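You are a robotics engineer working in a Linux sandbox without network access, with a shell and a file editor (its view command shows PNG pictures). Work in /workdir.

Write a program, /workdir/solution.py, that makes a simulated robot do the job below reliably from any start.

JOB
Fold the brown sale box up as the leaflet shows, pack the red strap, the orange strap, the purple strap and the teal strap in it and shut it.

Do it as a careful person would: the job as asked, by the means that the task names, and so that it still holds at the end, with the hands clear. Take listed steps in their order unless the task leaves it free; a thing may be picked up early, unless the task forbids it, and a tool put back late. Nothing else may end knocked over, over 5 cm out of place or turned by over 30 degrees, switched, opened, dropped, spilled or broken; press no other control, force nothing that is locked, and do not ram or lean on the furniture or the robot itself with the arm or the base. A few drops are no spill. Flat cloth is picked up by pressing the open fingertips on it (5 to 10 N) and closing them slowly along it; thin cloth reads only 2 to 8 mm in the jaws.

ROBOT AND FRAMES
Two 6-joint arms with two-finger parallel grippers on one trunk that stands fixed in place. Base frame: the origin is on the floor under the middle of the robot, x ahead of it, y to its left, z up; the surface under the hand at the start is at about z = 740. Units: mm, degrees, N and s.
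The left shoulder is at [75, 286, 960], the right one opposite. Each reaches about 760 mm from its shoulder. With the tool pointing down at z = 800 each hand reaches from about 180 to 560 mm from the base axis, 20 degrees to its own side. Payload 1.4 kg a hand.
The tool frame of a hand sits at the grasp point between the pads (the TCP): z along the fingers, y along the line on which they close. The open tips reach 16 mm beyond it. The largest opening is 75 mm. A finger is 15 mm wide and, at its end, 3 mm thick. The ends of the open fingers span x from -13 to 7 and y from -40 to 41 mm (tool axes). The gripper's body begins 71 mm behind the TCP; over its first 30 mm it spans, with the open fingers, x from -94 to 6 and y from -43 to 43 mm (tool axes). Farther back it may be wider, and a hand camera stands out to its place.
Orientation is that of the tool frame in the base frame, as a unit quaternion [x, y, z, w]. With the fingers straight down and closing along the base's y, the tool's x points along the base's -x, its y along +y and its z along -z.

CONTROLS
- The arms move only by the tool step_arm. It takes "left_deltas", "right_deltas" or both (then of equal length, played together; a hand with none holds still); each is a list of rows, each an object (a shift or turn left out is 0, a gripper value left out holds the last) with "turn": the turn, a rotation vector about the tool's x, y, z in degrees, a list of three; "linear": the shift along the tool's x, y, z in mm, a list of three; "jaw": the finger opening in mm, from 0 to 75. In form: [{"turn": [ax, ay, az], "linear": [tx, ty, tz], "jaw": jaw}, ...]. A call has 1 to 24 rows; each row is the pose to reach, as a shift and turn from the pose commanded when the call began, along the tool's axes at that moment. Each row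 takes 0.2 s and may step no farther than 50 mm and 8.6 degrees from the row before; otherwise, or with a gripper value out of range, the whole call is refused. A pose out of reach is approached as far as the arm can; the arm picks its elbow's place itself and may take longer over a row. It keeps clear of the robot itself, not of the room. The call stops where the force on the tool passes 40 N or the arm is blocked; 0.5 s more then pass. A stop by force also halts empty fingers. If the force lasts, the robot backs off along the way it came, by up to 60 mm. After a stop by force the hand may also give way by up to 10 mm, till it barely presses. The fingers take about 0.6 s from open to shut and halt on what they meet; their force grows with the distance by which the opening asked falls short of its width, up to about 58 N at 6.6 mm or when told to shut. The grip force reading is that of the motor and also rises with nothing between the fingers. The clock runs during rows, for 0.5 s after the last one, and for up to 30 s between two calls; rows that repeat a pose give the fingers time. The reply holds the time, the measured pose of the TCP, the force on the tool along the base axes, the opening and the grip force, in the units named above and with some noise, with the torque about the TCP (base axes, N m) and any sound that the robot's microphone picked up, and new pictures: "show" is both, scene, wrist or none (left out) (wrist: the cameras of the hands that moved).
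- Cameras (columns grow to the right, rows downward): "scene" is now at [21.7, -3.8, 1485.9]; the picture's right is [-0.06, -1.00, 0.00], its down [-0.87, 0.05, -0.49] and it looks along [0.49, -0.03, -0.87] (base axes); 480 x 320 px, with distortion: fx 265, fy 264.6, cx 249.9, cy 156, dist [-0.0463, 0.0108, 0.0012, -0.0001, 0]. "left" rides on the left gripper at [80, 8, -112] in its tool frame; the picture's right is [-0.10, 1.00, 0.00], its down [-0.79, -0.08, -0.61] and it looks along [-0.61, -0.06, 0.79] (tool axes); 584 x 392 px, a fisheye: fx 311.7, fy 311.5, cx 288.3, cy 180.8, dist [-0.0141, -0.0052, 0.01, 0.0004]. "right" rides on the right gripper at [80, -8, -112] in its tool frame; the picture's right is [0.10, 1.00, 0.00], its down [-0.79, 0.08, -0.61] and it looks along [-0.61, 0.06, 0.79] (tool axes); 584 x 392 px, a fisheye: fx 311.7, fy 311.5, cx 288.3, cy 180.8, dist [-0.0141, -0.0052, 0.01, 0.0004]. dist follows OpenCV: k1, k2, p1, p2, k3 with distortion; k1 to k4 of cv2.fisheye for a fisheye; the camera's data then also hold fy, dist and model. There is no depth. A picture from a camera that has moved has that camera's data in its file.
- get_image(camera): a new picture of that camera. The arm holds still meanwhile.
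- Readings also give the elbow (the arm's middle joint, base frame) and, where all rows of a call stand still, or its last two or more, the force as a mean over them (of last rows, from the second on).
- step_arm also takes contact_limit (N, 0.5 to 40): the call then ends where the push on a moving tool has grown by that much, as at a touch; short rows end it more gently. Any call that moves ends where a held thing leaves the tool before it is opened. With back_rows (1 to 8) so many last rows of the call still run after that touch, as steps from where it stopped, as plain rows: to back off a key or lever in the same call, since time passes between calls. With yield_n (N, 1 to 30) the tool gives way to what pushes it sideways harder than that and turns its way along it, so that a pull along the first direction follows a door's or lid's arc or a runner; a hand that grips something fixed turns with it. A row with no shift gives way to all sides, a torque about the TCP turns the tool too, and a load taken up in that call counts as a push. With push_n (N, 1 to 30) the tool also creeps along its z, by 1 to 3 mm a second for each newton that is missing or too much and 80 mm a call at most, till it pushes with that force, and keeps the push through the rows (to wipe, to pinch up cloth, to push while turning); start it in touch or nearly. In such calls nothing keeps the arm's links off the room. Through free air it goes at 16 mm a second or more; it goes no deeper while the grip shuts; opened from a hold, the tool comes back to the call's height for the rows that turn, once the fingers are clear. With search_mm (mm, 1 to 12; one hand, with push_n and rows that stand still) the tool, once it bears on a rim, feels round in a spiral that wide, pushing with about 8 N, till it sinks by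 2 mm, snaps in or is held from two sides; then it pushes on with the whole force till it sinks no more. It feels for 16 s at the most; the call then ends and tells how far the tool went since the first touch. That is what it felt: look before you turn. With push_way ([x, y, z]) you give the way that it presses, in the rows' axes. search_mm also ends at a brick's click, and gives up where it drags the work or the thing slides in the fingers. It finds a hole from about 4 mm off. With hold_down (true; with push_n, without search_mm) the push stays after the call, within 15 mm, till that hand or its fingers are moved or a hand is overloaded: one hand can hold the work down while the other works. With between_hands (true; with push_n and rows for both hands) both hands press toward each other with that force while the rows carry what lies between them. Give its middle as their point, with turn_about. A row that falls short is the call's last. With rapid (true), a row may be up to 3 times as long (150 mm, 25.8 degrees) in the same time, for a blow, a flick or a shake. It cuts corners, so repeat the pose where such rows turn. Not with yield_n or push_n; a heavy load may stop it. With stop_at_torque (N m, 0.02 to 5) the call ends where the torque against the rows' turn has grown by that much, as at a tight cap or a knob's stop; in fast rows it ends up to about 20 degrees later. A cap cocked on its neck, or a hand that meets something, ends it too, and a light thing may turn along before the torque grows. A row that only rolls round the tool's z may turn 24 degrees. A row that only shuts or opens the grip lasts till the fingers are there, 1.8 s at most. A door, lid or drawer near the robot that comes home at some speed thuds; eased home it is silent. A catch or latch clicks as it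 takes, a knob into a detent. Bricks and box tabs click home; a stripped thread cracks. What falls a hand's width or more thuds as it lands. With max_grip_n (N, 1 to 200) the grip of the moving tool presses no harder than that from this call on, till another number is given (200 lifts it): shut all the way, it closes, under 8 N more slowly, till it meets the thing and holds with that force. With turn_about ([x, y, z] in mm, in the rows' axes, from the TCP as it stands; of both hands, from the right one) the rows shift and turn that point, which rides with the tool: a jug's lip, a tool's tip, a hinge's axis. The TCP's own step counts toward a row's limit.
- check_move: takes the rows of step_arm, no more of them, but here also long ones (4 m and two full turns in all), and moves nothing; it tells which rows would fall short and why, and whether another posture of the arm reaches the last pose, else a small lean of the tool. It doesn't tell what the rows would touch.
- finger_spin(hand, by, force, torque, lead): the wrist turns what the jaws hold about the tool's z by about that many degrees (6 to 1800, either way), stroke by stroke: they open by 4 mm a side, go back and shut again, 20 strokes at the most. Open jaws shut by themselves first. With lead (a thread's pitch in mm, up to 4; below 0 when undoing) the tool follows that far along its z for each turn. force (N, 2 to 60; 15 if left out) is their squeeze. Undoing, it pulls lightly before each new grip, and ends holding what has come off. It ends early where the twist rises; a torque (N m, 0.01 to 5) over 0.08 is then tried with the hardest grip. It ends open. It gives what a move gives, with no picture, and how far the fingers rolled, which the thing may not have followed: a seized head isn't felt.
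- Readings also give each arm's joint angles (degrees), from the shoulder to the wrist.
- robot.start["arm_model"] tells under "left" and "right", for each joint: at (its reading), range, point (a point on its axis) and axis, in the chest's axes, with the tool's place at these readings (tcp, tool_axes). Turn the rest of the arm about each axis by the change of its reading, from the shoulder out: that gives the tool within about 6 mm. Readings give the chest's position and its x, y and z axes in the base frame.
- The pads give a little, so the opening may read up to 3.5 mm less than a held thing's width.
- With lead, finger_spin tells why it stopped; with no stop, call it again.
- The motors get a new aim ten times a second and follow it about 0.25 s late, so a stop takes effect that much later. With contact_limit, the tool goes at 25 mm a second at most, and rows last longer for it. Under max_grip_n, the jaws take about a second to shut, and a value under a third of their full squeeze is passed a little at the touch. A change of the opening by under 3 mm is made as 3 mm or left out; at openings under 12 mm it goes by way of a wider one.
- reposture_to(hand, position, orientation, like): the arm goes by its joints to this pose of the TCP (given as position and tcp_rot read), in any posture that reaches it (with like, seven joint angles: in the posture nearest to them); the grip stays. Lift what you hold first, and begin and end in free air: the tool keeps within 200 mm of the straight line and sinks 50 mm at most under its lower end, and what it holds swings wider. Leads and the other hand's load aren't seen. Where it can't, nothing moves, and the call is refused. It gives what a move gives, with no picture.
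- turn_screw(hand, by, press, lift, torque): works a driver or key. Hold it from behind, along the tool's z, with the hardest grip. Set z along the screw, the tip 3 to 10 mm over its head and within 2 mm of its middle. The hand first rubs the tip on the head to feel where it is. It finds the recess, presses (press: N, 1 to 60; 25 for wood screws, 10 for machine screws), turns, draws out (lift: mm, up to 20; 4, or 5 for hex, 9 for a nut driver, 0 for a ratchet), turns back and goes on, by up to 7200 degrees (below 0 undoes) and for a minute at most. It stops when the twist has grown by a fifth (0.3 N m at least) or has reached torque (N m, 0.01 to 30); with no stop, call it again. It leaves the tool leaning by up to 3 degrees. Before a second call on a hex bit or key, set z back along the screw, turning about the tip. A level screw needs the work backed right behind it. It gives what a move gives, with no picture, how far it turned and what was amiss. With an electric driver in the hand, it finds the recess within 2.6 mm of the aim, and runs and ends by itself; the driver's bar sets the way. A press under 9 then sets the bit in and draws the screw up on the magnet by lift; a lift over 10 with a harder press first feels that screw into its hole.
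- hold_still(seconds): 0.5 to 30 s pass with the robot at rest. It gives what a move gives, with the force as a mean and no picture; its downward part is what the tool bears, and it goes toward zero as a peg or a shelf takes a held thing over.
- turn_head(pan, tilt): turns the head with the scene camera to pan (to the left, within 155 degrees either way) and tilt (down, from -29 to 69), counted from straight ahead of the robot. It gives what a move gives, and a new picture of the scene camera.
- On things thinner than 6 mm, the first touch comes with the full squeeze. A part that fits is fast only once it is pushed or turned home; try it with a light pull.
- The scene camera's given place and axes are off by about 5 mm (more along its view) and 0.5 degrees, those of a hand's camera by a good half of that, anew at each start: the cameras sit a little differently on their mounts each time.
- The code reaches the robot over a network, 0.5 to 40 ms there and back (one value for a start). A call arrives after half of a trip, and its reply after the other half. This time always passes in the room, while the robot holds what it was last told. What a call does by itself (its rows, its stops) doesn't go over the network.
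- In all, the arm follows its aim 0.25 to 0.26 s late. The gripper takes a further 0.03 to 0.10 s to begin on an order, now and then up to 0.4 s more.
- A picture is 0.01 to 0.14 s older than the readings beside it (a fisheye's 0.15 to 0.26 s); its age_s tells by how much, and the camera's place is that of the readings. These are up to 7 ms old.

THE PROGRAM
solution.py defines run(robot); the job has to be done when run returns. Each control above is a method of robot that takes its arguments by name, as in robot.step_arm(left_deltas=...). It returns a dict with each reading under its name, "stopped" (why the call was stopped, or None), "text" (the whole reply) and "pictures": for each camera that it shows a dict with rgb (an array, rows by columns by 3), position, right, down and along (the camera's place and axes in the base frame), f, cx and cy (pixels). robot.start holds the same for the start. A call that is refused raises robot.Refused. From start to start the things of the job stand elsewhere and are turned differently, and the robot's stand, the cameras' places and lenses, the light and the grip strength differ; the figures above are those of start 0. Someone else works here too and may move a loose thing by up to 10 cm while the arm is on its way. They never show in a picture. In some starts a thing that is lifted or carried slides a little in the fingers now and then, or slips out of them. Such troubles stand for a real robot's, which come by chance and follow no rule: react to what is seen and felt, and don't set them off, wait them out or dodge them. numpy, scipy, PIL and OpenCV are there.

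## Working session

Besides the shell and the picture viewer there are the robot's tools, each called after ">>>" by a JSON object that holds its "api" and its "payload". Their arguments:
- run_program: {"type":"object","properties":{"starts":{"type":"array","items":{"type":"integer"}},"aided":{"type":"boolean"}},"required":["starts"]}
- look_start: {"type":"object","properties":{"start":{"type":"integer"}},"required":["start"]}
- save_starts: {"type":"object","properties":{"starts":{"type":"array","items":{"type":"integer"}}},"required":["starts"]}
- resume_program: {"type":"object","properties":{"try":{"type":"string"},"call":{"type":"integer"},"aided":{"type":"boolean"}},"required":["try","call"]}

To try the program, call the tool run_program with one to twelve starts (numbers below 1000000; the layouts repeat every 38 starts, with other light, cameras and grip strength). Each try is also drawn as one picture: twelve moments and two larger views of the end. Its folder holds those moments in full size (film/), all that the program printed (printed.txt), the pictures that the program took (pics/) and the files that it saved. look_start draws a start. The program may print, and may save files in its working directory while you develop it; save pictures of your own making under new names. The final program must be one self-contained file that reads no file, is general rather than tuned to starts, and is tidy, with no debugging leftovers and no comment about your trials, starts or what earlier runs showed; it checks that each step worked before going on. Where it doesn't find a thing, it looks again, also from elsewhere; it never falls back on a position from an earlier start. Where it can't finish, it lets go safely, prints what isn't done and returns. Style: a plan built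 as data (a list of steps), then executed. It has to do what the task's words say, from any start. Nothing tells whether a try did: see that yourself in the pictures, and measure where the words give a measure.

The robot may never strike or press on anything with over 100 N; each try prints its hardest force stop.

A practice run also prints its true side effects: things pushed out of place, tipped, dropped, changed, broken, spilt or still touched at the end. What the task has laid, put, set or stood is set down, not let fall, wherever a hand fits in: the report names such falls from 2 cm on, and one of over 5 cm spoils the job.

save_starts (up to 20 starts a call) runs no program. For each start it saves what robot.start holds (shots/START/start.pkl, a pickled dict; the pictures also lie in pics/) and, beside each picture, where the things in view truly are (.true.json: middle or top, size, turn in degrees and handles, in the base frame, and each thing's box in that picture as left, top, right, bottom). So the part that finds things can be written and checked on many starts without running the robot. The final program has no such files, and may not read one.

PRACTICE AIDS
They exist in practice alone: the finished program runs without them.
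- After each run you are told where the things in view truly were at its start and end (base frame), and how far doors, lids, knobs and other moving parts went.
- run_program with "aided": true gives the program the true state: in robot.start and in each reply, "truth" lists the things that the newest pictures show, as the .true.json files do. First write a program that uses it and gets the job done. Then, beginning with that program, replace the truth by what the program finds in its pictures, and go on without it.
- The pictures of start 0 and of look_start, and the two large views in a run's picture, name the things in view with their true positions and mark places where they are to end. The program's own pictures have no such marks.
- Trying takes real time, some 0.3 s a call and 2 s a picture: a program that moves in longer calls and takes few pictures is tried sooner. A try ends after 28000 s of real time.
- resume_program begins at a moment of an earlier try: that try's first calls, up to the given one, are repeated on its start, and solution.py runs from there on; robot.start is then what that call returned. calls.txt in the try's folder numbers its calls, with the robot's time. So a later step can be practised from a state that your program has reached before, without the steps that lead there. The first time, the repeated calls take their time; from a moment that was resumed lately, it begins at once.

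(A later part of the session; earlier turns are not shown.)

```bash
cd /workdir; wc -l src/*.py; cat src/g_job.py src/i_plan.py src/x_dev.py; cat mk.sh sh.sh lg.sh
```

```text
  104 src/a_math.py
   43 src/b_kin.py
   80 src/c_model.py
  109 src/d_view.py
  226 src/e_world.py
  188 src/f_hand.py
  118 src/g_job.py
  585 src/h_ops.py
   54 src/i_plan.py
   89 src/x_dev.py
 1596 total


LID_END, FRONT_END = 1, -1
STRAPS = ('red', 'orange', 'purple', 'teal')

# Ways to hold the box down: the end whose hand does it, the place, the tool, the opening, the force.
HOLDS = {'by the front': (FRONT_END, (0, -121, CARD), tool(90, 90, 38), 75, 12),
         'by the lid': (LID_END, (0, 150, CARD), tool(-90, -90, 35), 75, 15),
         'from behind': (LID_END, (0, 28, CARD), tool(-90, -90, 40), 75, 20),
         'by the base': (FRONT_END, (0, -30, CARD), tool(90, 90, 25), 60, 18),
         'by the rim': (FRONT_END, (0, -85, 52), tool(90, 90, 48), 75, 18)}


class Job:
    """The two hands and what they know of the table."""

    def __init__(self, robot):
        self.robot, self.world = robot, World(robot.start)
        self.left, self.right = self.hands = [Hand(robot, self.world, name) for name in HANDS]
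        self.left.other, self.right.other = self.right, self.left
        self.found, self.seen, self.edge, self.bare, self.work = False, None, None, None, None
        self.straps, self.packed = {}, {}

    def hand(self, end):
        return self.left if end * self.world.mirror > 0 else self.right

    def aside(self, hand, x, y):
        side = 1 if hand is self.left else -1
        hand.travel(Aim((x, side * y, 240), tool(-side * 20), 0 if hand.carries else 75), TABLE)

    def park(self, hand):
        if hand.post != 'parked':
            self.aside(hand, 240, 340)
            hand.post = 'parked'

    def alone(self, hand):
        self.park(hand.other)
        return hand

    def hold(self, how):
        """Has one hand hold the box down; returns the other."""
        end, place, R, jaw, force = HOLDS[how]
        hand, place = self.hand(end), vec(*place)
        if hand.post != how:
            self.alone(hand).travel(Aim(place + 70 * Z, R, jaw))
            self.look(hand)
            hand.go(Aim(place + 6 * Z, R, jaw, speed=100))
            hand.settle(1.5)
            press = Aim(place, R, jaw, push=-force * Z)
            hand.go(Aim(place, R, jaw, speed=30), press, rest=1)
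            if not -13 < hand.tip(press)[2] - place[2] < 6:
                raise Trouble(f'the hand does not bear on the box {how}')
            hand.post = how
        return hand.other

    def views(self):
        """The table from the head, with the arms out of the way, and then from each hand."""
        for hand in self.hands:
            self.park(hand)
        yield Picture(self.robot.get_image(camera='scene')['pictures']['scene'])
        for hand in self.hands:
            for place in ((300, 340), (400, 280), (380, 100)):
                self.aside(hand, *place)
                yield hand.view()
            self.park(hand)

    def survey(self):
        """Finds the box, wherever it is now; returns the view that shows it."""
        for view in self.views():
            self.seen = view
            self.world.loosen()
            if self.found and self.world.update(view):
                return view
            yaw = np.degrees(self.world.x[2])
            self.world.search_box(view, yaw + np.arange(-45, 46, 3) if self.found else np.arange(0, 360, 4))
            if self.world.update(view):
                self.found = True
                return view
        raise Trouble('the box is nowhere to be seen')

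    def look(self, hand):
        """Checks the box and its creases in a picture from this hand."""
        view = self.seen = hand.view()
        for shift, turn in ((2, 1), (10, 4)):
            self.world.loosen(shift, turn)
            if self.world.update(view):
                return view
        raise Trouble('the box is not where it was')

    def angle(self, name):
        """The angle of a crease in the last view, also if that is far from what was expected."""
        if name in self.world.unsure():
            self.world.expect(name, 50, 35)
            self.world.update(self.seen)
        if name in self.world.unsure():
            raise Trouble(f'the {name} panel does not show')
        return self.world.angles()[name]

    def strap(self, colour):
        """Where a strap was last seen; it is looked for if that is not known."""
        if colour not in self.straps:
            spots = (self.world.find_strap(view, colour) for view in self.views())
            spot = next((spot for spot in spots if spot is not None), None)
            if spot is None:
                raise Trouble(f'the {colour} strap is nowhere to be seen')
            self.straps[colour] = spot
        return self.straps[colour]

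    def nearest(self, spot):
        return self.left if spot[1] > 0 else self.right

    def let_go(self):
        """Takes both hands off the box; a strap stays in its hand."""
        for hand in sorted(self.hands, key=lambda hand: hand.post in HOLDS):
            if not hand.carries and hand.jaw < hand.width + 3:
                hand.jaw = min(hand.width + 15, 75)
                hand.wait(3)
            self.park(hand)


Step = namedtuple('Step', 'text action arguments', defaults=[()])

PLAN = [
    Step('find the box and the straps', find_everything),
    Step('move the straps out of the way', make_room),
    Step('slide the blank within reach', square_up),
    Step('fold the far side up', fold_side, ('side+',)),
    Step('fold the near side up', fold_side, ('side-',)),
    Step('crease the top of the front wall', crease_top),
    Step('turn the far back ear in', tuck_ear, (1, LID_END)),
    Step('turn the near back ear in', tuck_ear, (-1, LID_END)),
    Step('turn the far front ear in', tuck_ear, (1, FRONT_END)),
    Step('turn the near front ear in', tuck_ear, (-1, FRONT_END)),
    Step('set the near side upright', true_up, (-1,)),
    Step('set the far side upright', true_up, (1,)),
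    Step('roll the front wall over the ears and lock it', roll_front),
    Step('crease the flap', crease_on_lid, ('flap', 0, 0, 85, 168)),
    Step('crease the far wing', crease_on_lid, ('wing+', 225, -90, 87, 168)),
    Step('crease the near wing', crease_on_lid, ('wing-', 225, -90, 38, 92)),
    Step('fold the back wall up', raise_back),
    *[Step(f'pack the {colour} strap', pack, (colour,)) for colour in STRAPS],
    Step('shut the lid', shut)]
TRIES = 4


def carry_out(job, step):
    """Does a step, which checks itself; after trouble the hands let go and the box is found anew."""
    for attempt in range(TRIES):
        try:
            if attempt:
                job.let_go()
                job.survey()
                if step.action not in (find_everything, make_room, square_up, raise_back, pack, shut) \
                        and not is_square(job, 25, 8):
                    make_room(job)
                    square_up(job)
            step.action(job, *step.arguments)
            return True
        except (Trouble, job.robot.Refused) as trouble:
            print(f'Trouble in "{step.text}": {trouble}')
    return False


def run(robot):
    job = Job(robot)
    done = next((k for k, step in enumerate(PLAN) if not carry_out(job, step)), len(PLAN))
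    for finish in (put_back, Job.let_go):
        try:
            finish(job)
        except (Trouble, robot.Refused) as trouble:
            print(f'Trouble in letting go: {trouble}')
    print('Not done: ' + '; '.join(step.text for step in PLAN[done:]) if PLAN[done:] else 'The box is packed and shut.')

import pickle,copy
np.set_printoptions(precision=1,suppress=True,linewidth=200)
TN={'left side':'side-','right side':'side+','left front ear':'front ear-','right front ear':'front ear+','left back ear':'back ear-','right back ear':'back ear+','front wall':'front','wall top':'top','inner wall':'inner','back wall':'back','lid':'lid','left lid wing':'wing-','right lid wing':'wing+','lid flap':'flap'}
SH=dict(zip(TN.values(),'S- S+ FE- FE+ BE- BE+ F T I B L W- W+ FL'.split()))
LOG=open('log.txt','w'); VERB=[0]
def note(*a): print(*a,file=LOG,flush=True)
class Spy:
    def __init__(s,robot):
        s.r=robot; s.start=robot.start; s.Refused=robot.Refused; s.raw={}; s.box=None; s.n=0; s.t=0; s.shown={}; s.things={}; s.mirror=1; s.see(robot.start)
    @property
    def ang(s): return {(k if s.mirror>0 else k.translate({43:45,45:43})):v for k,v in s.raw.items()}
    def see(s,r):
        s.t=r.get('time_s',s.t)
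        for t in r.get('truth',[]):
            n=t['name'][15:]
            if t['name']=='brown sale box':
                s.box=t
                if s.n==0: s.mirror=1 if abs(t['yaw'])<90 else -1
            elif n in TN and 'now' in t: s.raw[TN[n]]=t['now']
            elif t['name'].endswith(' strap') and 'centre' in t: s.things[t['name'][:-6]]=t
        for l in r.get('text','').split('\n'):
            if any(w in l for w in ('reach','heard')): note('   !!',l.replace('out of reach, approached as far as the arm can','OOR')[:130])
        if r.get('stopped'): note('   !! stop',s.n,r['stopped'][:75],*['%s %s F%s'%(h[0],r[h+'_position'],r[h+'_force']) for h in HANDS if h in r['stopped'] and 'held' not in r['stopped']])
    def __getattr__(s,k):
        def f(**kw):
            s.n+=1; r=getattr(s.r,k)(**kw); s.see(r); s.last=r; return r
        return f
    def news(s):
        ch={k:v for k,v in s.ang.items() if abs(v-s.shown.get(k,0))>1.4}; s.shown.update(ch)
        return ' '.join('%s %.0f'%(SH[k],v) for k,v in ch.items())+(' tilt%d'%s.box['tilt'] if s.box and s.box['tilt'] else '')
    def truth(s):
        b=s.box; return vec(*b['centre'][:2],wrap(b['yaw']+(s.mirror<0)*180)) if b else np.zeros(3)
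SPY=[None]; VIEWS=[]; OFF=[np.zeros(3)]
def boxerr(w): return w.x[:3]*(1,1,57.3)-SPY[0].truth()
_update=World.update
def update(w,view):
    S=SPY[0]; uns=w.unsure(); pre={k:copy.deepcopy(v) for k,v in w.__dict__.items() if k!='chain'}; shares=[]; fit=w.fit
    def spyfit(v,x): o=fit(v,x); shares.append(o[2]); return o
    w.fit=spyfit; ok=_update(w,view); del w.fit
    a=w.angles(); T=S.ang; e=boxerr(w)
    VIEWS.append(dict(pre=pre,view={k:(v if k!='data' else {**v,'rgb':None}) for k,v in view.__dict__.items() if k in('data','hand','q','jaw','on_tool','pose')},png=cv2.imencode('.jpg',np.asarray(view.data['rgb'])[...,::-1],[1,98,cv2.IMWRITE_JPEG_SAMPLING_FACTOR,cv2.IMWRITE_JPEG_SAMPLING_FACTOR_444])[1],own=np.packbits(view.own),ang=T,box=S.truth(),x=w.x.copy()))
    bad=[k for k in a if k in T and abs(a[k]-T[k])>5 and k not in w.unsure() and k not in uns]
    note('  v%d %s %s%s box %s err %s'%(len(VIEWS)-1,(view.hand or 's')[0],'/'.join('%.2f'%x for x in shares),'' if ok else ' FAIL',w.x[:3]*(1,1,57.3),e),' '.join('%s %s(%.0f)'%(SH[k],'?' if k in w.unsure() else '%.0f'%a[k],T.get(k,-99)) for k in uns),'| off:'*bool(bad),' '.join('%s %.0f(%.0f)'%(SH[k],a[k],T[k]) for k in bad))
    if ok: OFF[0]=e
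    S.news(); return ok
World.update=update
_find=World.find_strap
def find_strap(w,view,colour):
    p=_find(w,view,colour); t=SPY[0].things.get(colour); note('  strap',colour,(view.hand or 's')[0],p if p is None else p[:2],t and (t['centre'],t['tilt'])); return p
World.find_strap=find_strap
_go=Hand.go
def go_(h,*aims,**k):
    _go(h,*aims,**k); S=SPY[0]; w=h.world; nw=S.news(); d=OFF[0]-boxerr(w)
    if nw or VERB[0] or aims[-1].push.any():
        a=copy.copy(aims[-1]); a.point=a.point*(1,0,1)+Y*np.sign(a.point[1])*h.width/2; W=h.frame(k.get('within'))
        note('    %d %s d%s F%s w%.0f g%.0f %s%s'%(S.n,h.name[0],h.tip(a,k.get('within'))-a.tip,(W[:3,:3].T@h.force).round(0),h.width,S.last.get(h.name+'_grasp_force',0),'box%+.0f%+.0f%+.0f° '%tuple(d) if np.abs(d).max()>2 else '',nw))
Hand.go=go_
def snapshot(job,k):
    S=job.robot
    st=dict(k=k,start={k:S.start[k] for k in ('arm_model','chest axes','chest position')},w={k:v for k,v in job.world.__dict__.items() if k!='chain'},spy={k:getattr(S,k) for k in ('n','raw','box','things','mirror')},off=OFF[0],
        job={k:v for k,v in job.__dict__.items() if k not in('robot','world','left','right','hands','seen')})
    st['job']['bare']=None if job.bare is None else np.minimum(job.bare,255).astype(np.uint8)
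    for h in job.hands: st[h.name]={k:v for k,v in h.__dict__.items() if k not in('robot','world','chain','other')}
    pickle.dump(st,open('s%02d.pkl'%k,'wb'))
def restore(robot):
    if STATE: robot.start.update({k:v for k,v in STATE['start'].items() if k not in robot.start})
    S=SPY[0]=Spy(robot)
    if STATE: rd=Hand.read; Hand.read=lambda h,r:h.__dict__.update(STATE[h.name])
    job=Job(S)
    if STATE:
        Hand.read=rd; S.__dict__.update(STATE['spy']); job.world.__dict__.update(STATE['w']); job.__dict__.update(STATE['job']); OFF[0]=STATE['off']
        if job.bare is not None: job.bare=job.bare.astype(float)
        for h in job.hands: h.__dict__.update(STATE[h.name])
    return job
_print=print
def print(*a,**k):
    _print(*a,**k)
    if 'file' not in k: note(*a)
def steps(job,first,last):
    S=job.robot
    for k in range(first,min(last+1,len(PLAN))):
        snapshot(job,k); note('== %d %s | call %d t%.0f'%(k,PLAN[k].text,S.n,S.t),'edge %s work %s'%(job.edge,job.work) if k==1 else '')
        if not carry_out(job,PLAN[k]): print('FAILED',k,PLAN[k].text); return False
    snapshot(job,k+1); note('== %d | call %d t%.0f'%(k+1,S.n,S.t)); return True
def run(robot):
    job=restore(robot)
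    try: go(job,STATE['k'] if STATE else 0)
    finally: pickle.dump((job.robot.start['arm_model'],job.robot.start['chest axes'],job.robot.start['chest position'],VIEWS),open('views.pkl','wb'))
#!/bin/bash
# mk.sh LAST_STEP [state.pkl] : dev build (e.py appended if EXP=1)
cd /workdir
cat src/[a-i]_*.py > lib.py
cat lib.py src/x_dev.py > solution.py
if [ -n "$2" ]; then python3 - "$2" >> solution.py <<'P'
import sys,base64,zlib,pickle
print("import base64,zlib\nSTATE=pickle.loads(zlib.decompress(base64.b64decode(%r)))"%base64.b64encode(zlib.compress(open(sys.argv[1],'rb').read())))
print('resume at call',pickle.load(open(sys.argv[1],'rb'))['spy']['n'],file=sys.stderr)
P
else echo "STATE=None" >> solution.py; fi
echo "TRIES=${TRIES:-4}; VERB[0]=${VERB:-0}" >> solution.py
echo "def go(job,k): steps(job,k,$1)" >> solution.py
if [ -n "$EXP" ]; then cat e.py >> solution.py; fi
python3 -m py_compile solution.py; date
#!/bin/bash
# sh.sh [RUN] [FIRST LAST]: condensed log
d=$(ls -d /workdir/runs/${1:-}* | tail -1)
awk -v a="${2:-0}" -v b="${3:-${2:-99}}" '/^== /{k=$2} k>=a&&k<=b' $d/log.txt | grep -E '==|[SFTIBLEW][+-]? -?[0-9?]|!!|Troub|FAIL|strap' | sed 's/box \[[^]]*\]//; s/\[ */[/g; s/  */ /g; s/\. / /g; s/\.\]/]/g' | cut -c1-150
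#!/bin/bash
# lg.sh RUN FIRST [LAST] : log of these steps
awk -v a="$2" -v b="${3:-$2}" '/^== /{k=$2} k>=a&&k<=b' /workdir/runs/$1*/log.txt | sed 's/\[ */[/g; s/  */ /g; s/\. / /g; s/\.\]/]/g' | cut -c1-150
```

```bash
cd /workdir; sed -n 1,420p src/h_ops.py
```

```text
def find_everything(job):
    """Finds the box, the table's edge and the straps, and has each hand learn its errors by the box."""
    world = job.world
    job.robot.turn_head(pan=0, tilt=60)
    job.edge, job.bare = world.bare_table(job.survey())
    job.work = vec(max(397, job.edge + 85), -90 * world.mirror, 0)
    for colour in STRAPS:
        job.strap(colour)
    for hand, side in ((job.left, 1), (job.right, -1)):
        centre = (apply(inv(TABLE) @ world.box(), (0, 75 + 110 * side * world.mirror, 0)) + (360, 110 * side, 0)) / 2
        views = []
        for shift, R in (((-30, 20 * side, 140), tool(0)), ((-20, -20 * side, 100), tool(-80 * side, -60 * side, 15)),
                         ((0, 0, 100), tool(40 * side, -30 * side, 20))):
            job.alone(hand).travel(Aim(centre + shift, R, 75), TABLE)
            views.append(hand.view())
        world.calibrate_mount(views)
        if sum(world.update(view) for view in views) < 2:
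            raise Trouble(f'the {hand.name} hand does not see the box where the head saw it')


def strap_aim(spot, body, tilt, jaw, up=0, speed=200):
    """The fingers round a strap that lies at this spot, or so much above it."""
    R = tool(body, body, tilt)
    return Aim(spot + (12 + up) * Z + 6 * R[:, 2] + (lowest_corner(R) - 1) * R[:, 0], R, jaw, speed=speed)


def strap_path(spot, body, tilt):
    return [strap_aim(spot, body, tilt, 75, up) for up in (65, 0)]


def pick(job, hand, colour, tilt):
    """Takes a strap by its rim, with the tool leaning outward by tilt."""
    for _ in range(4):
        spot = job.strap(colour)
        body = hand.outward(spot, TABLE)
        job.alone(hand).travel(strap_aim(spot, body, tilt, 75, 65), TABLE)
        view = hand.view()
        job.world.age(hand.name, hand.q)
        seen, _ = job.world.find_strap(view, colour), job.straps.pop(colour)
        if seen is None:
            continue
        job.straps[colour] = seen
        if np.linalg.norm(seen - spot) < 25:
            break
    else:
        raise Trouble(f'the {colour} strap is not where it was')
    hand.go(strap_aim(seen, body, tilt, 75, 24), within=TABLE)
    hand.settle(2)
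    del job.straps[colour]
    hand.go(strap_aim(seen, body, tilt, 75, speed=60), strap_aim(seen, body, tilt, 0), within=TABLE, rest=7, max_grip_n=20)
    hand.go(strap_aim(seen, body, tilt, 0, 15, speed=80), within=TABLE, rest=1)
    hand.carries = (colour, tilt, seen)
    check_grip(hand)


def check_grip(hand):
    if not 1.5 * STRAP_RADIUS < hand.width < 2.3 * STRAP_RADIUS:
        colour, hand.carries = hand.carries[0], None
        raise Trouble(f'the {colour} strap is not in the fingers')


def carry(hand, spot, body, within=None):
    hand.travel(strap_aim(spot, body, hand.carries[1], 0, 62), within)
    check_grip(hand)


def set_down(hand, spot, body, within=None):
    """Lowers the strap that the hand carries onto the spot, and lets go of it there."""
    tilt = hand.carries[1]
    hand.go(strap_aim(spot, body, tilt, 0, 28, speed=120), within=within)
    hand.settle(2)
    check_grip(hand)
    hand.go(strap_aim(spot, body, tilt, 0, speed=60), within=within, rest=2)
    hand.carries, jaw = None, hand.width + 11
    hand.go(strap_aim(spot, body, tilt, jaw), within=within)
    hand.go(strap_aim(spot, body, tilt, jaw, 20, speed=80), strap_aim(spot, body, tilt, jaw, 65), within=within)


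def clearance(job, points):
    """How far points on the table are from all that the blank sweeps on its way to the work place,
    and from where the fingers need room there."""
    world, least = job.world, np.inf
    blank = [((-SIDE_EDGE, -INNER), (SIDE_EDGE, 290)), ((-SIDE, -INNER_EDGE), (SIDE, FLAP_EDGE))]
    for part in np.linspace(0, 1, 9):
        local = apply(inv(world.box(world.x[:3] + part * (job.work - world.x[:3]))) @ TABLE, points)[..., :2]
        for low, high in blank + [((-25, -260), (45, -INNER_EDGE))] * int(part):
            least = np.minimum(least, np.linalg.norm(local - np.clip(local, low, high), axis=-1))
    return least


def free_spot(job, hand, colour):
    """Bare table near a strap, within easy reach and clear of the work and of the other straps."""
    distance = lambda spot: np.linalg.norm(GRID[..., :2] - spot[:2], axis=2)
    others = np.min([distance(job.strap(other)) for other in STRAPS if other != colour], 0)
    own = job.strap(colour)
    bare = np.maximum(job.bare, np.where(distance(own) < 100, np.minimum(job.bare + 90, 45), 0))
    cost = distance(own) + 20 * sum(np.maximum(0, short) for short in (
        60 - clearance(job, GRID), 90 - others, 50 - bare, job.edge + 60 - GRID[..., 0], np.abs(GRID[..., 1]) - 400,
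        np.abs(distance(hand.chain.points[0]) - 370) - 120))
    return GRID[np.unravel_index(cost.argmin(), cost.shape)]


def make_room(job):
    """Moves aside each strap that lies in the way of the folding, or too far off to be packed from there."""
    for colour in STRAPS:
        for _ in range(2):
            put_back(job)
            spot = job.strap(colour)
            hand = job.nearest(spot)
            path = lambda spot, tilt: strap_path(spot, hand.outward(spot, TABLE), tilt)
            if clearance(job, spot) > STRAP_RADIUS + 15 and hand.room(path(spot, 16), TABLE) > 5:
                break
            target = free_spot(job, hand, colour)
            tilt = hand.choose((0, 8, 16, 24, 32, 39, 46), lambda t: path(spot, t) + path(target, t), TABLE)
            pick(job, hand, colour, tilt)
            carry(hand, target, hand.outward(target, TABLE), TABLE)
            set_down(hand, target, hand.outward(target, TABLE), TABLE)
            seen = job.world.find_strap(hand.view(), colour)
            if seen is None:
                raise Trouble(f'the {colour} strap is not where it was put')
            job.straps[colour] = seen


def put_back(job):
    """Sets a strap that is still in a hand down where it was taken from."""
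    for hand in job.hands:
        if hand.carries:
            spot = hand.carries[2]
            carry(hand, spot, hand.outward(spot, TABLE), TABLE)
            set_down(hand, spot, hand.outward(spot, TABLE), TABLE)


def is_square(job, shift, turn):
    off = job.world.x[:3] - job.work
    return np.linalg.norm(off[:2]) < shift and abs(np.degrees(off[2])) < turn


def square_up(job):
    """Slides the box to where both arms reach all round it, with a fingertip of each hand pressed on it."""
    world = job.world
    for _ in range(5):
        if is_square(job, 12, 3):
            return
        on_table = lambda p, x=None: apply(inv(TABLE) @ world.box(x), p)
        on_lid = [(x, y, CARD) for y in (255, 225, 195) for x in (0, 40)]
        places = {job.hand(FRONT_END): (0, -30, CARD),
                  job.hand(LID_END): next((p for p in on_lid if on_table(p)[0] > job.edge + 35), on_lid[-1])}
        tools = {}
        for hand, place in places.items():
            ends = [on_table(place), on_table(place, job.work)]
            body = hand.outward(np.mean(ends, 0), TABLE)
            tools[hand] = hand.choose([tool(body, body, tilt) for tilt in (0, 8, 16, 24, 32, 40)],
                                      lambda R: [Aim(p + up * Z, R, 0) for p in ends for up in (0, 70)], TABLE)
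            hand.travel(Aim(ends[0] + 70 * Z, tools[hand], 0), TABLE)
            job.look(hand)
        steps = np.abs((job.work - world.x[:3]) * (1, 1, 200)).sum() / 12
        slip = np.clip(.3 * (job.work - world.x[:3]), (-10, -10, -.08), (10, 10, .08))
        poses = np.linspace(world.x[:3], job.work + slip, 3 + int(steps))
        paths = {hand: np.array([on_table(place, x) for x in poses]) for hand, place in places.items()}
        tip = lambda hand, k, up=0, **options: Aim(paths[hand][k] + up * Z, tools[hand], 0, **options)
        together = lambda aims, rest: play({hand: hand.rows(aims(hand), TABLE, rest) for hand in paths})
        together(lambda hand: [tip(hand, 0, 8, speed=100)], 3)
        together(lambda hand: [tip(hand, 0, speed=30), tip(hand, 0, push=-10 * Z)], 2)
        together(lambda hand: [tip(hand, k + 1, push=5 * unit(way) - 10 * Z)
                               for k, way in enumerate(np.diff(paths[hand], axis=0))], 2)
        together(lambda hand: [tip(hand, -1), tip(hand, -1, 70, speed=120)], 3)
        world.x[world.BOX] = job.work
        world.loosen(12, 4)
        for hand in places:
            job.look(hand)
    raise Trouble('the box does not slide into place')


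class Bender:
    """Bends a panel up with one hand.  One fingertip pins the card down inside the crease, while the
    other takes the panel by its edge.  The tool rolls about the pin to raise that other finger."""

    def __init__(self, hand, name, along, body, roll, held=False):
        _, crease, self.way, _ = PANELS[name]
        self.hand, self.name, self.upright, self.roll, self.held = hand, name, tool(body), roll, held
        self.crease = vec(*crease, 0) + along * np.abs(np.cross(self.way, Z))
        self.length = max((vec(*corner) - crease) @ self.way[:2] for part in family(name) for corner in PANELS[part][3])
        self.finger = -int(np.sign(self.upright[:, 1] @ self.way))
        self.stand(0)
        self.press = np.interp(np.linalg.norm(hand.from_shoulder(self.pin)[:2]), (320, 440), (19, 23))

    def stand(self, rest):
        """Puts the pin as far in as the open jaws span, with the panel resting at this angle."""
        self.inside = min(70.5 - self.length * cos(rest) - 2 * (rest > 20), 54)
        self.pin, self.radius = self.crease - self.inside * self.way + CARD * Z, min(self.inside - 14, .72 * self.length)

    def rolled(self, roll):
        return rot(np.cross(self.way, Z), roll) @ self.upright

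    def above(self, height, roll=0, out=0, speed=200):
        return Aim(self.pin + height * Z + out * self.way, self.rolled(roll), 75, self.finger, speed=speed)

    def watching(self):
        """From beyond the panel's edge its angle shows best."""
        return self.hand.choose([self.above(70, out=out) for out in (55, 35, 0)], lambda aim: [aim])

    def pinned(self, roll, jaw, share=1., **options):
        return Aim(self.pin, self.rolled(roll), jaw, self.finger, -share * self.press * Z, **options)

    def on_face(self, angle):
        """A place on the outside of the panel, when that stands at this angle."""
        return self.crease + CARD / 2 * Z + rot(np.cross(self.way, Z), angle) @ (self.radius * self.way - CARD / 2 * Z)

    def outer(self, angle, roll, jaw, up=0, **options):
        return Aim(self.on_face(angle) + up * Z, self.rolled(roll), jaw, -self.finger, **options)

    def pin_at(self):
        return self.hand.tip(self.pinned(0, self.hand.width))

    def span(self, roll, angle):
        """The opening at which the outer finger holds the panel at this angle."""
        if angle < 90 + roll:
            return self.inside * cos(roll) + self.length * cos(angle - roll) + 1.4 * (sin(angle - roll) - sin(roll))
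        return (self.inside * sin(angle) + 1.4 * (1 + cos(angle))) / sin(angle - roll)

    def come_down(self, rest):
        """Straddles the panel and presses the pin down; a flat panel needs the outer finger on the table."""
        self.stand(rest)
        hand, top, out = self.hand, self.length * sin(rest), 6 * (rest >= 55)
        roll = np.interp(rest, (10, 14, 20), (-4.3, -1, 0))
        hand.go(self.above(top + 9, roll, out, 80))
        hand.settle(1, 3)
        if out:
            hand.go(self.above(top - 15, roll, out, 80), rest=0)
        if rest > 8:
            hand.go(self.above(6, roll, 0, 80))
            hand.settle()
        hand.go(self.above(0, roll, 0, 30), self.pinned(roll, 75, .85), self.pinned(roll, 75), rest=1)
        if not -13 < self.pin_at()[2] - CARD < 6:
            raise Trouble('the fingertip does not bear on the card')
        return roll

    def pry(self, rest, most):
        """Lifts a low panel by the friction on its edge; returns the roll and the angle that it ends at."""
        hand, first, flat = self.hand, self.come_down(rest), rest < 13
        span = self.inside + self.length * cos(rest) - 2
        hand.go(self.pinned(first, self.length + 3 if flat else span - 6, span=span), max_grip_n=17)
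        if rest < 30:
            self.inside, self.pin[:2] = hand.width + 1.5 - self.length * cos(rest), self.pin_at()[:2]
        angle = lambda roll: roll + asin(sin(rest) + (2 * flat + self.inside * sin(roll)) / self.length)
        reach = hand.choose(range(self.roll, 20, -4), lambda roll: [self.pinned(roll, 45)])
        last = max([roll for roll in range(reach + 1) if angle(roll) <= most], default=0)
        rolls = [roll for roll in (first + 2, 3, 6, *range(10, self.roll, 5)) if roll < last] + [last]
        spans = [min(hand.width, self.span(roll, angle(roll)) - 2) for roll in rolls]
        hand.go(*[self.pinned(roll, span - 5 - 3.2 * (k % 2), span=span, speed=30 if roll < 16 else 50)
                  for k, (roll, span) in enumerate(zip(rolls, spans))], rest=1)
        return last, angle(last)

    def close_over(self, roll, most):
        """Shuts the jaws on a panel that stands steep enough to slide on the finger; returns its angle."""
        reached = min(90 + roll + asin((self.inside * cos(roll) - 7) / self.length), most)
        span = self.span(roll, reached)
        spans = np.linspace(self.hand.width, span, max(2, int((self.hand.width - span) / 3.1) + 1))[1:]
        self.hand.go(*[self.pinned(roll, span) for span in spans], rest=4, max_grip_n=30)
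        return reached

    def release(self, roll):
        self.hand.go(*[self.pinned(roll, jaw) for jaw in np.linspace(self.hand.width + 4, 75, 4)],
                     self.pinned(0, 75, .5), self.above(70, speed=120), self.watching(), rest=2)

    def lay_over(self, rest, most, force):
        """Sweeps a steep panel over with the outer fingertip on its face, and presses it down with that tip."""
        self.come_down(rest)
        reaches = [self.on_face(angle) - self.pin for angle in (100, 112, 124, 136, 146, 154)]
        path = [(asin(v[2] / np.linalg.norm(v)), np.linalg.norm(v)) for v in reaches]
        path = [*np.linspace((0, 75), path[0], 6)[1:-1], *path]
        self.hand.go(*[self.pinned(roll, jaw, .9, speed=70) for roll, jaw in path], rest=2, max_grip_n=25)
        roll, jaw = path[-1]
        self.hand.go(*[self.outer(angle, roll, jaw, push=-push * Z)
                       for angle, roll, push in np.linspace((154, roll, 16), (most, 3, force), 6)[1:]], rest=8, max_grip_n=60)
        self.hand.go(self.outer(142, 3, jaw, speed=60), self.outer(120, 3, (jaw + 75) / 2, speed=100),
                     *[self.outer(angle, 3, 75, up, speed=100) for angle, up in ((95, 0), (65, 0), (65, 40))],
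                     self.watching(), rest=2)

    def push_over(self, rest, most, force):
        """Does the same with shut fingers and no pin, where the other hand holds the box."""
        self.radius = .76 * self.length
        shut = lambda angle, out=0, up=0, **options: Aim(
            self.on_face(angle) + (2.6 * sin(angle) + out) * self.way + up * Z, self.upright, 0, **options)
        self.hand.go(shut(rest, 20, 40), rest=2)
        self.hand.go(shut(rest, 20, speed=100), rest=1, max_grip_n=30)
        self.hand.go(*[shut(angle, push=-inward * self.way, speed=70) for angle, inward in np.linspace((rest, 0), (138, 2), 7)],
                     shut(most - 4, push=-4 * self.way - 3 * Z), rest=2)
        self.hand.go(*[shut(most, push=-4.5 * self.way - share * force * Z) for share in (.4, .6, .8, 1)], rest=8)
        self.hand.go(*[shut(angle, speed=100) for angle in (most - 8, 125, 105, 85)], shut(65, 8), shut(65, 8, 40),
                     self.watching(), rest=2)


def bend(job, bender, wanted, most):
    """Bends a panel, by up to `most` degrees, till it rests at the wanted angle or more."""
    name, force = bender.name, 22 if bender.held else 16
    bender.hand.travel(bender.watching())
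    for _ in range(10):
        job.look(bender.hand)
        rest = job.angle(name)
        if rest >= wanted:
            return
        if not is_square(job, 35, 12):
            raise Trouble('the box has slid away')
        job.world.expect(name, rest + 25, 25)
        if rest < 55:
            roll, reached = bender.pry(rest, most)
            if reached - roll > 68 and most > 120:
                reached = bender.close_over(roll, most)
            bender.release(roll)
            job.world.expect(name, max(rest, .5 * reached), 15)
        else:
            (bender.push_over if bender.held else bender.lay_over)(rest, most, force)
            force = min(force + 4, 27)
            job.world.expect(name, 85, 12)
            for ear in family(name)[1:]:
                job.world.expect(ear, -10, 8)
    raise Trouble(f'the {name} panel does not stay up')


def fold_side(job, name):
    bend(job, Bender(job.hold('by the lid'), name, -30, 90, roll=44, held=True), 86, 153)


def crease_top(job):
    """Bends the top of the front wall, so that it gives first later on and a fingertip gets under the inner wall."""
    bend(job, Bender(job.alone(job.hand(FRONT_END)), 'top', -25, 0, roll=40), 12, 56)


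def crease_on_lid(job, name, along, body, wanted, most):
    bend(job, Bender(job.alone(job.hand(LID_END)), name, along, body, roll=44), wanted, most)


def tuck_ear(job, side, end):
    """Turns an ear in: one finger swings it square, then the other takes it round against the side wall."""
    mark = '+' if side > 0 else '-'
    name, most = ('back ear' if end == LID_END else 'front ear') + mark, 164
    hand = job.hold('by the front' if end == LID_END else 'by the lid')
    lean = max(0, 42 / np.tan(np.radians(job.world.angles()['side' + mark])))

    def aim(R, out, along, z, jaw, finger, speed):
        tip = vec(side * (SIDE + out), end * (EAR + along), z) - (6.5 - lowest_corner(R)) * R[:, 0]
        return Aim(tip, R, jaw, finger * side * int(np.sign(R[0, 1])), speed=speed)

    def swing(R, a, z=10, speed=70):
        out = np.interp(a, (0, 30), (lean, 0)) - 44 * sin(a) + 1.4 * cos(a)
        return aim(R, out, 44 * cos(a) + 1.4 * sin(a), z, 65, 1, speed)

    def squeeze(R, a, z=28, speed=70, along=None):
        wall = np.interp(a, (135, 155), (lean, 1))
        out = wall - 46 * sin(a) + np.interp(a, (45, 90, 135), (5.5, 2, -1.4))
        jaw = (wall + np.interp(a, (30, 80, 130, 150), (7, 16, 16, 1.5)) - out) / abs(R[0, 1])
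        return aim(R, out, along or 46 * cos(a) + 1.4 * sin(a), z, jaw, -1, speed)

    R = hand.choose([tool(end * body, -end * 90, tilt) for tilt in (0, 10, 20, 30) for body in (85, 78, 71, 64)],
                    lambda R: [swing(R, -35, 70), swing(R, 95), squeeze(R, 20), squeeze(R, most), squeeze(R, 60, 70)])
    hand.travel(swing(R, -30, 70, 200))
    for _ in range(4):
        job.look(hand)
        rest = job.angle(name)
        if rest >= 76:
            return
        job.world.expect(name, 65, 35)
        if rest < 35:
            first = min(rest, -15) - 14 - .7 * (90 - abs(bearing(-R[:, 0]))) * (side * end < 0)
            hand.go(swing(R, first, 70, 200), rest=2)
            hand.go(swing(R, first, 10, 100), *[swing(R, a) for a in np.linspace(first, 98, 12)[1:]], rest=1)
            hand.go(swing(R, 65, 15, 100), swing(R, 35, 25, 100), aim(R, -20, 66, 28, 65, 1, 150), rest=0)
        else:
            hand.go(squeeze(R, 20, 70, 200, 66), rest=2)
        hand.go(squeeze(R, 20, 28, 150, 66), *[squeeze(R, a) for a in np.linspace(20, most, 16)], rest=4, max_grip_n=25)
        hand.go(*[squeeze(R, a) for a in (145, 130, 110, 85, 65)], squeeze(R, 65, 70, 150))
        most = min(most + 8, 172)
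        job.world.expect('side' + mark, 86, 4)
        for ear in family('side' + mark)[1:]:
            job.world.expect(ear, 80 if ear == name else job.world.angles()[ear], 20 if ear == name else 2)
    raise Trouble(f'the {name} does not stay in')


def nudge_panel(job, hand, name, place, way, past):
    """Pushes an upright panel with shut fingers, till it is so far past this place; returns its angle."""
    aim = lambda R, on, up=0, speed=200: Aim(place + (on - 4.4) * way + up * Z, R, 0, speed=speed)
    R = hand.choose([tool(90 * abs(way[0]), hand.outward(place), tilt) for tilt in (0, 8, 16, 24, 32)],
                    lambda R: [aim(R, -18, 40), aim(R, past)])
    hand.travel(aim(R, -18, 40))
    hand.go(aim(R, -18, 0, 100), aim(R, past, 0, 40), rest=2)
    hand.go(aim(R, -10, 0, 40), aim(R, -10, 40, 150))
    job.world.expect(name, 86, 6)
    job.look(hand)
    return job.angle(name)


def true_up(job, side):
    """Sets a side wall upright, so that its front ear lies level under the top of the front wall, and
    takes that ear back if it has gone in too far to lie against the wall."""
    hand, mark = job.hold('by the lid'), '+' if side > 0 else '-'
    if job.world.angles()['front ear' + mark] > 96:
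        nudge_panel(job, hand, 'front ear' + mark, vec(side * (SIDE - 42), -EAR, 38), -Y, 6)
    if nudge_panel(job, hand, 'side' + mark, vec(side * SIDE, -30, 40), -side * X, 4) < 80:
        raise Trouble('the side wall leans outward')


def behind_front(z, gap, tilt, inward=0, down=0, out=0, speed=40):
    """One fingertip on the outside of the front wall, and the other so far in from it."""
    return Aim((0, -FRONT - CARD / 2 - out, z), tool(0, 90, tilt), gap / cos(tilt), -1, (0, inward, -down), speed=speed)


def raise_front(job, hand):
    """Swings the front wall upright: from under the inner wall's edge, or by its face if it stands up already."""
    shut = lambda y, z, speed=70: Aim((0, y, z), tool(0, 90, 45), 0, 1, speed=speed)
    hand.travel(shut(-212, 50, 200))
    job.look(hand)
    rest = job.angle('front')
    if rest < 28:
        radius = lambda a: np.interp(a, (0, 30), (90, 84))
        hand.go(shut(-208, 8))
        hand.settle()
        hand.go(shut(-200, 3), shut(-180, 3), *[shut(-FRONT - radius(a) * cos(a), 1.4 + radius(max(a, 30)) * sin(a))
```

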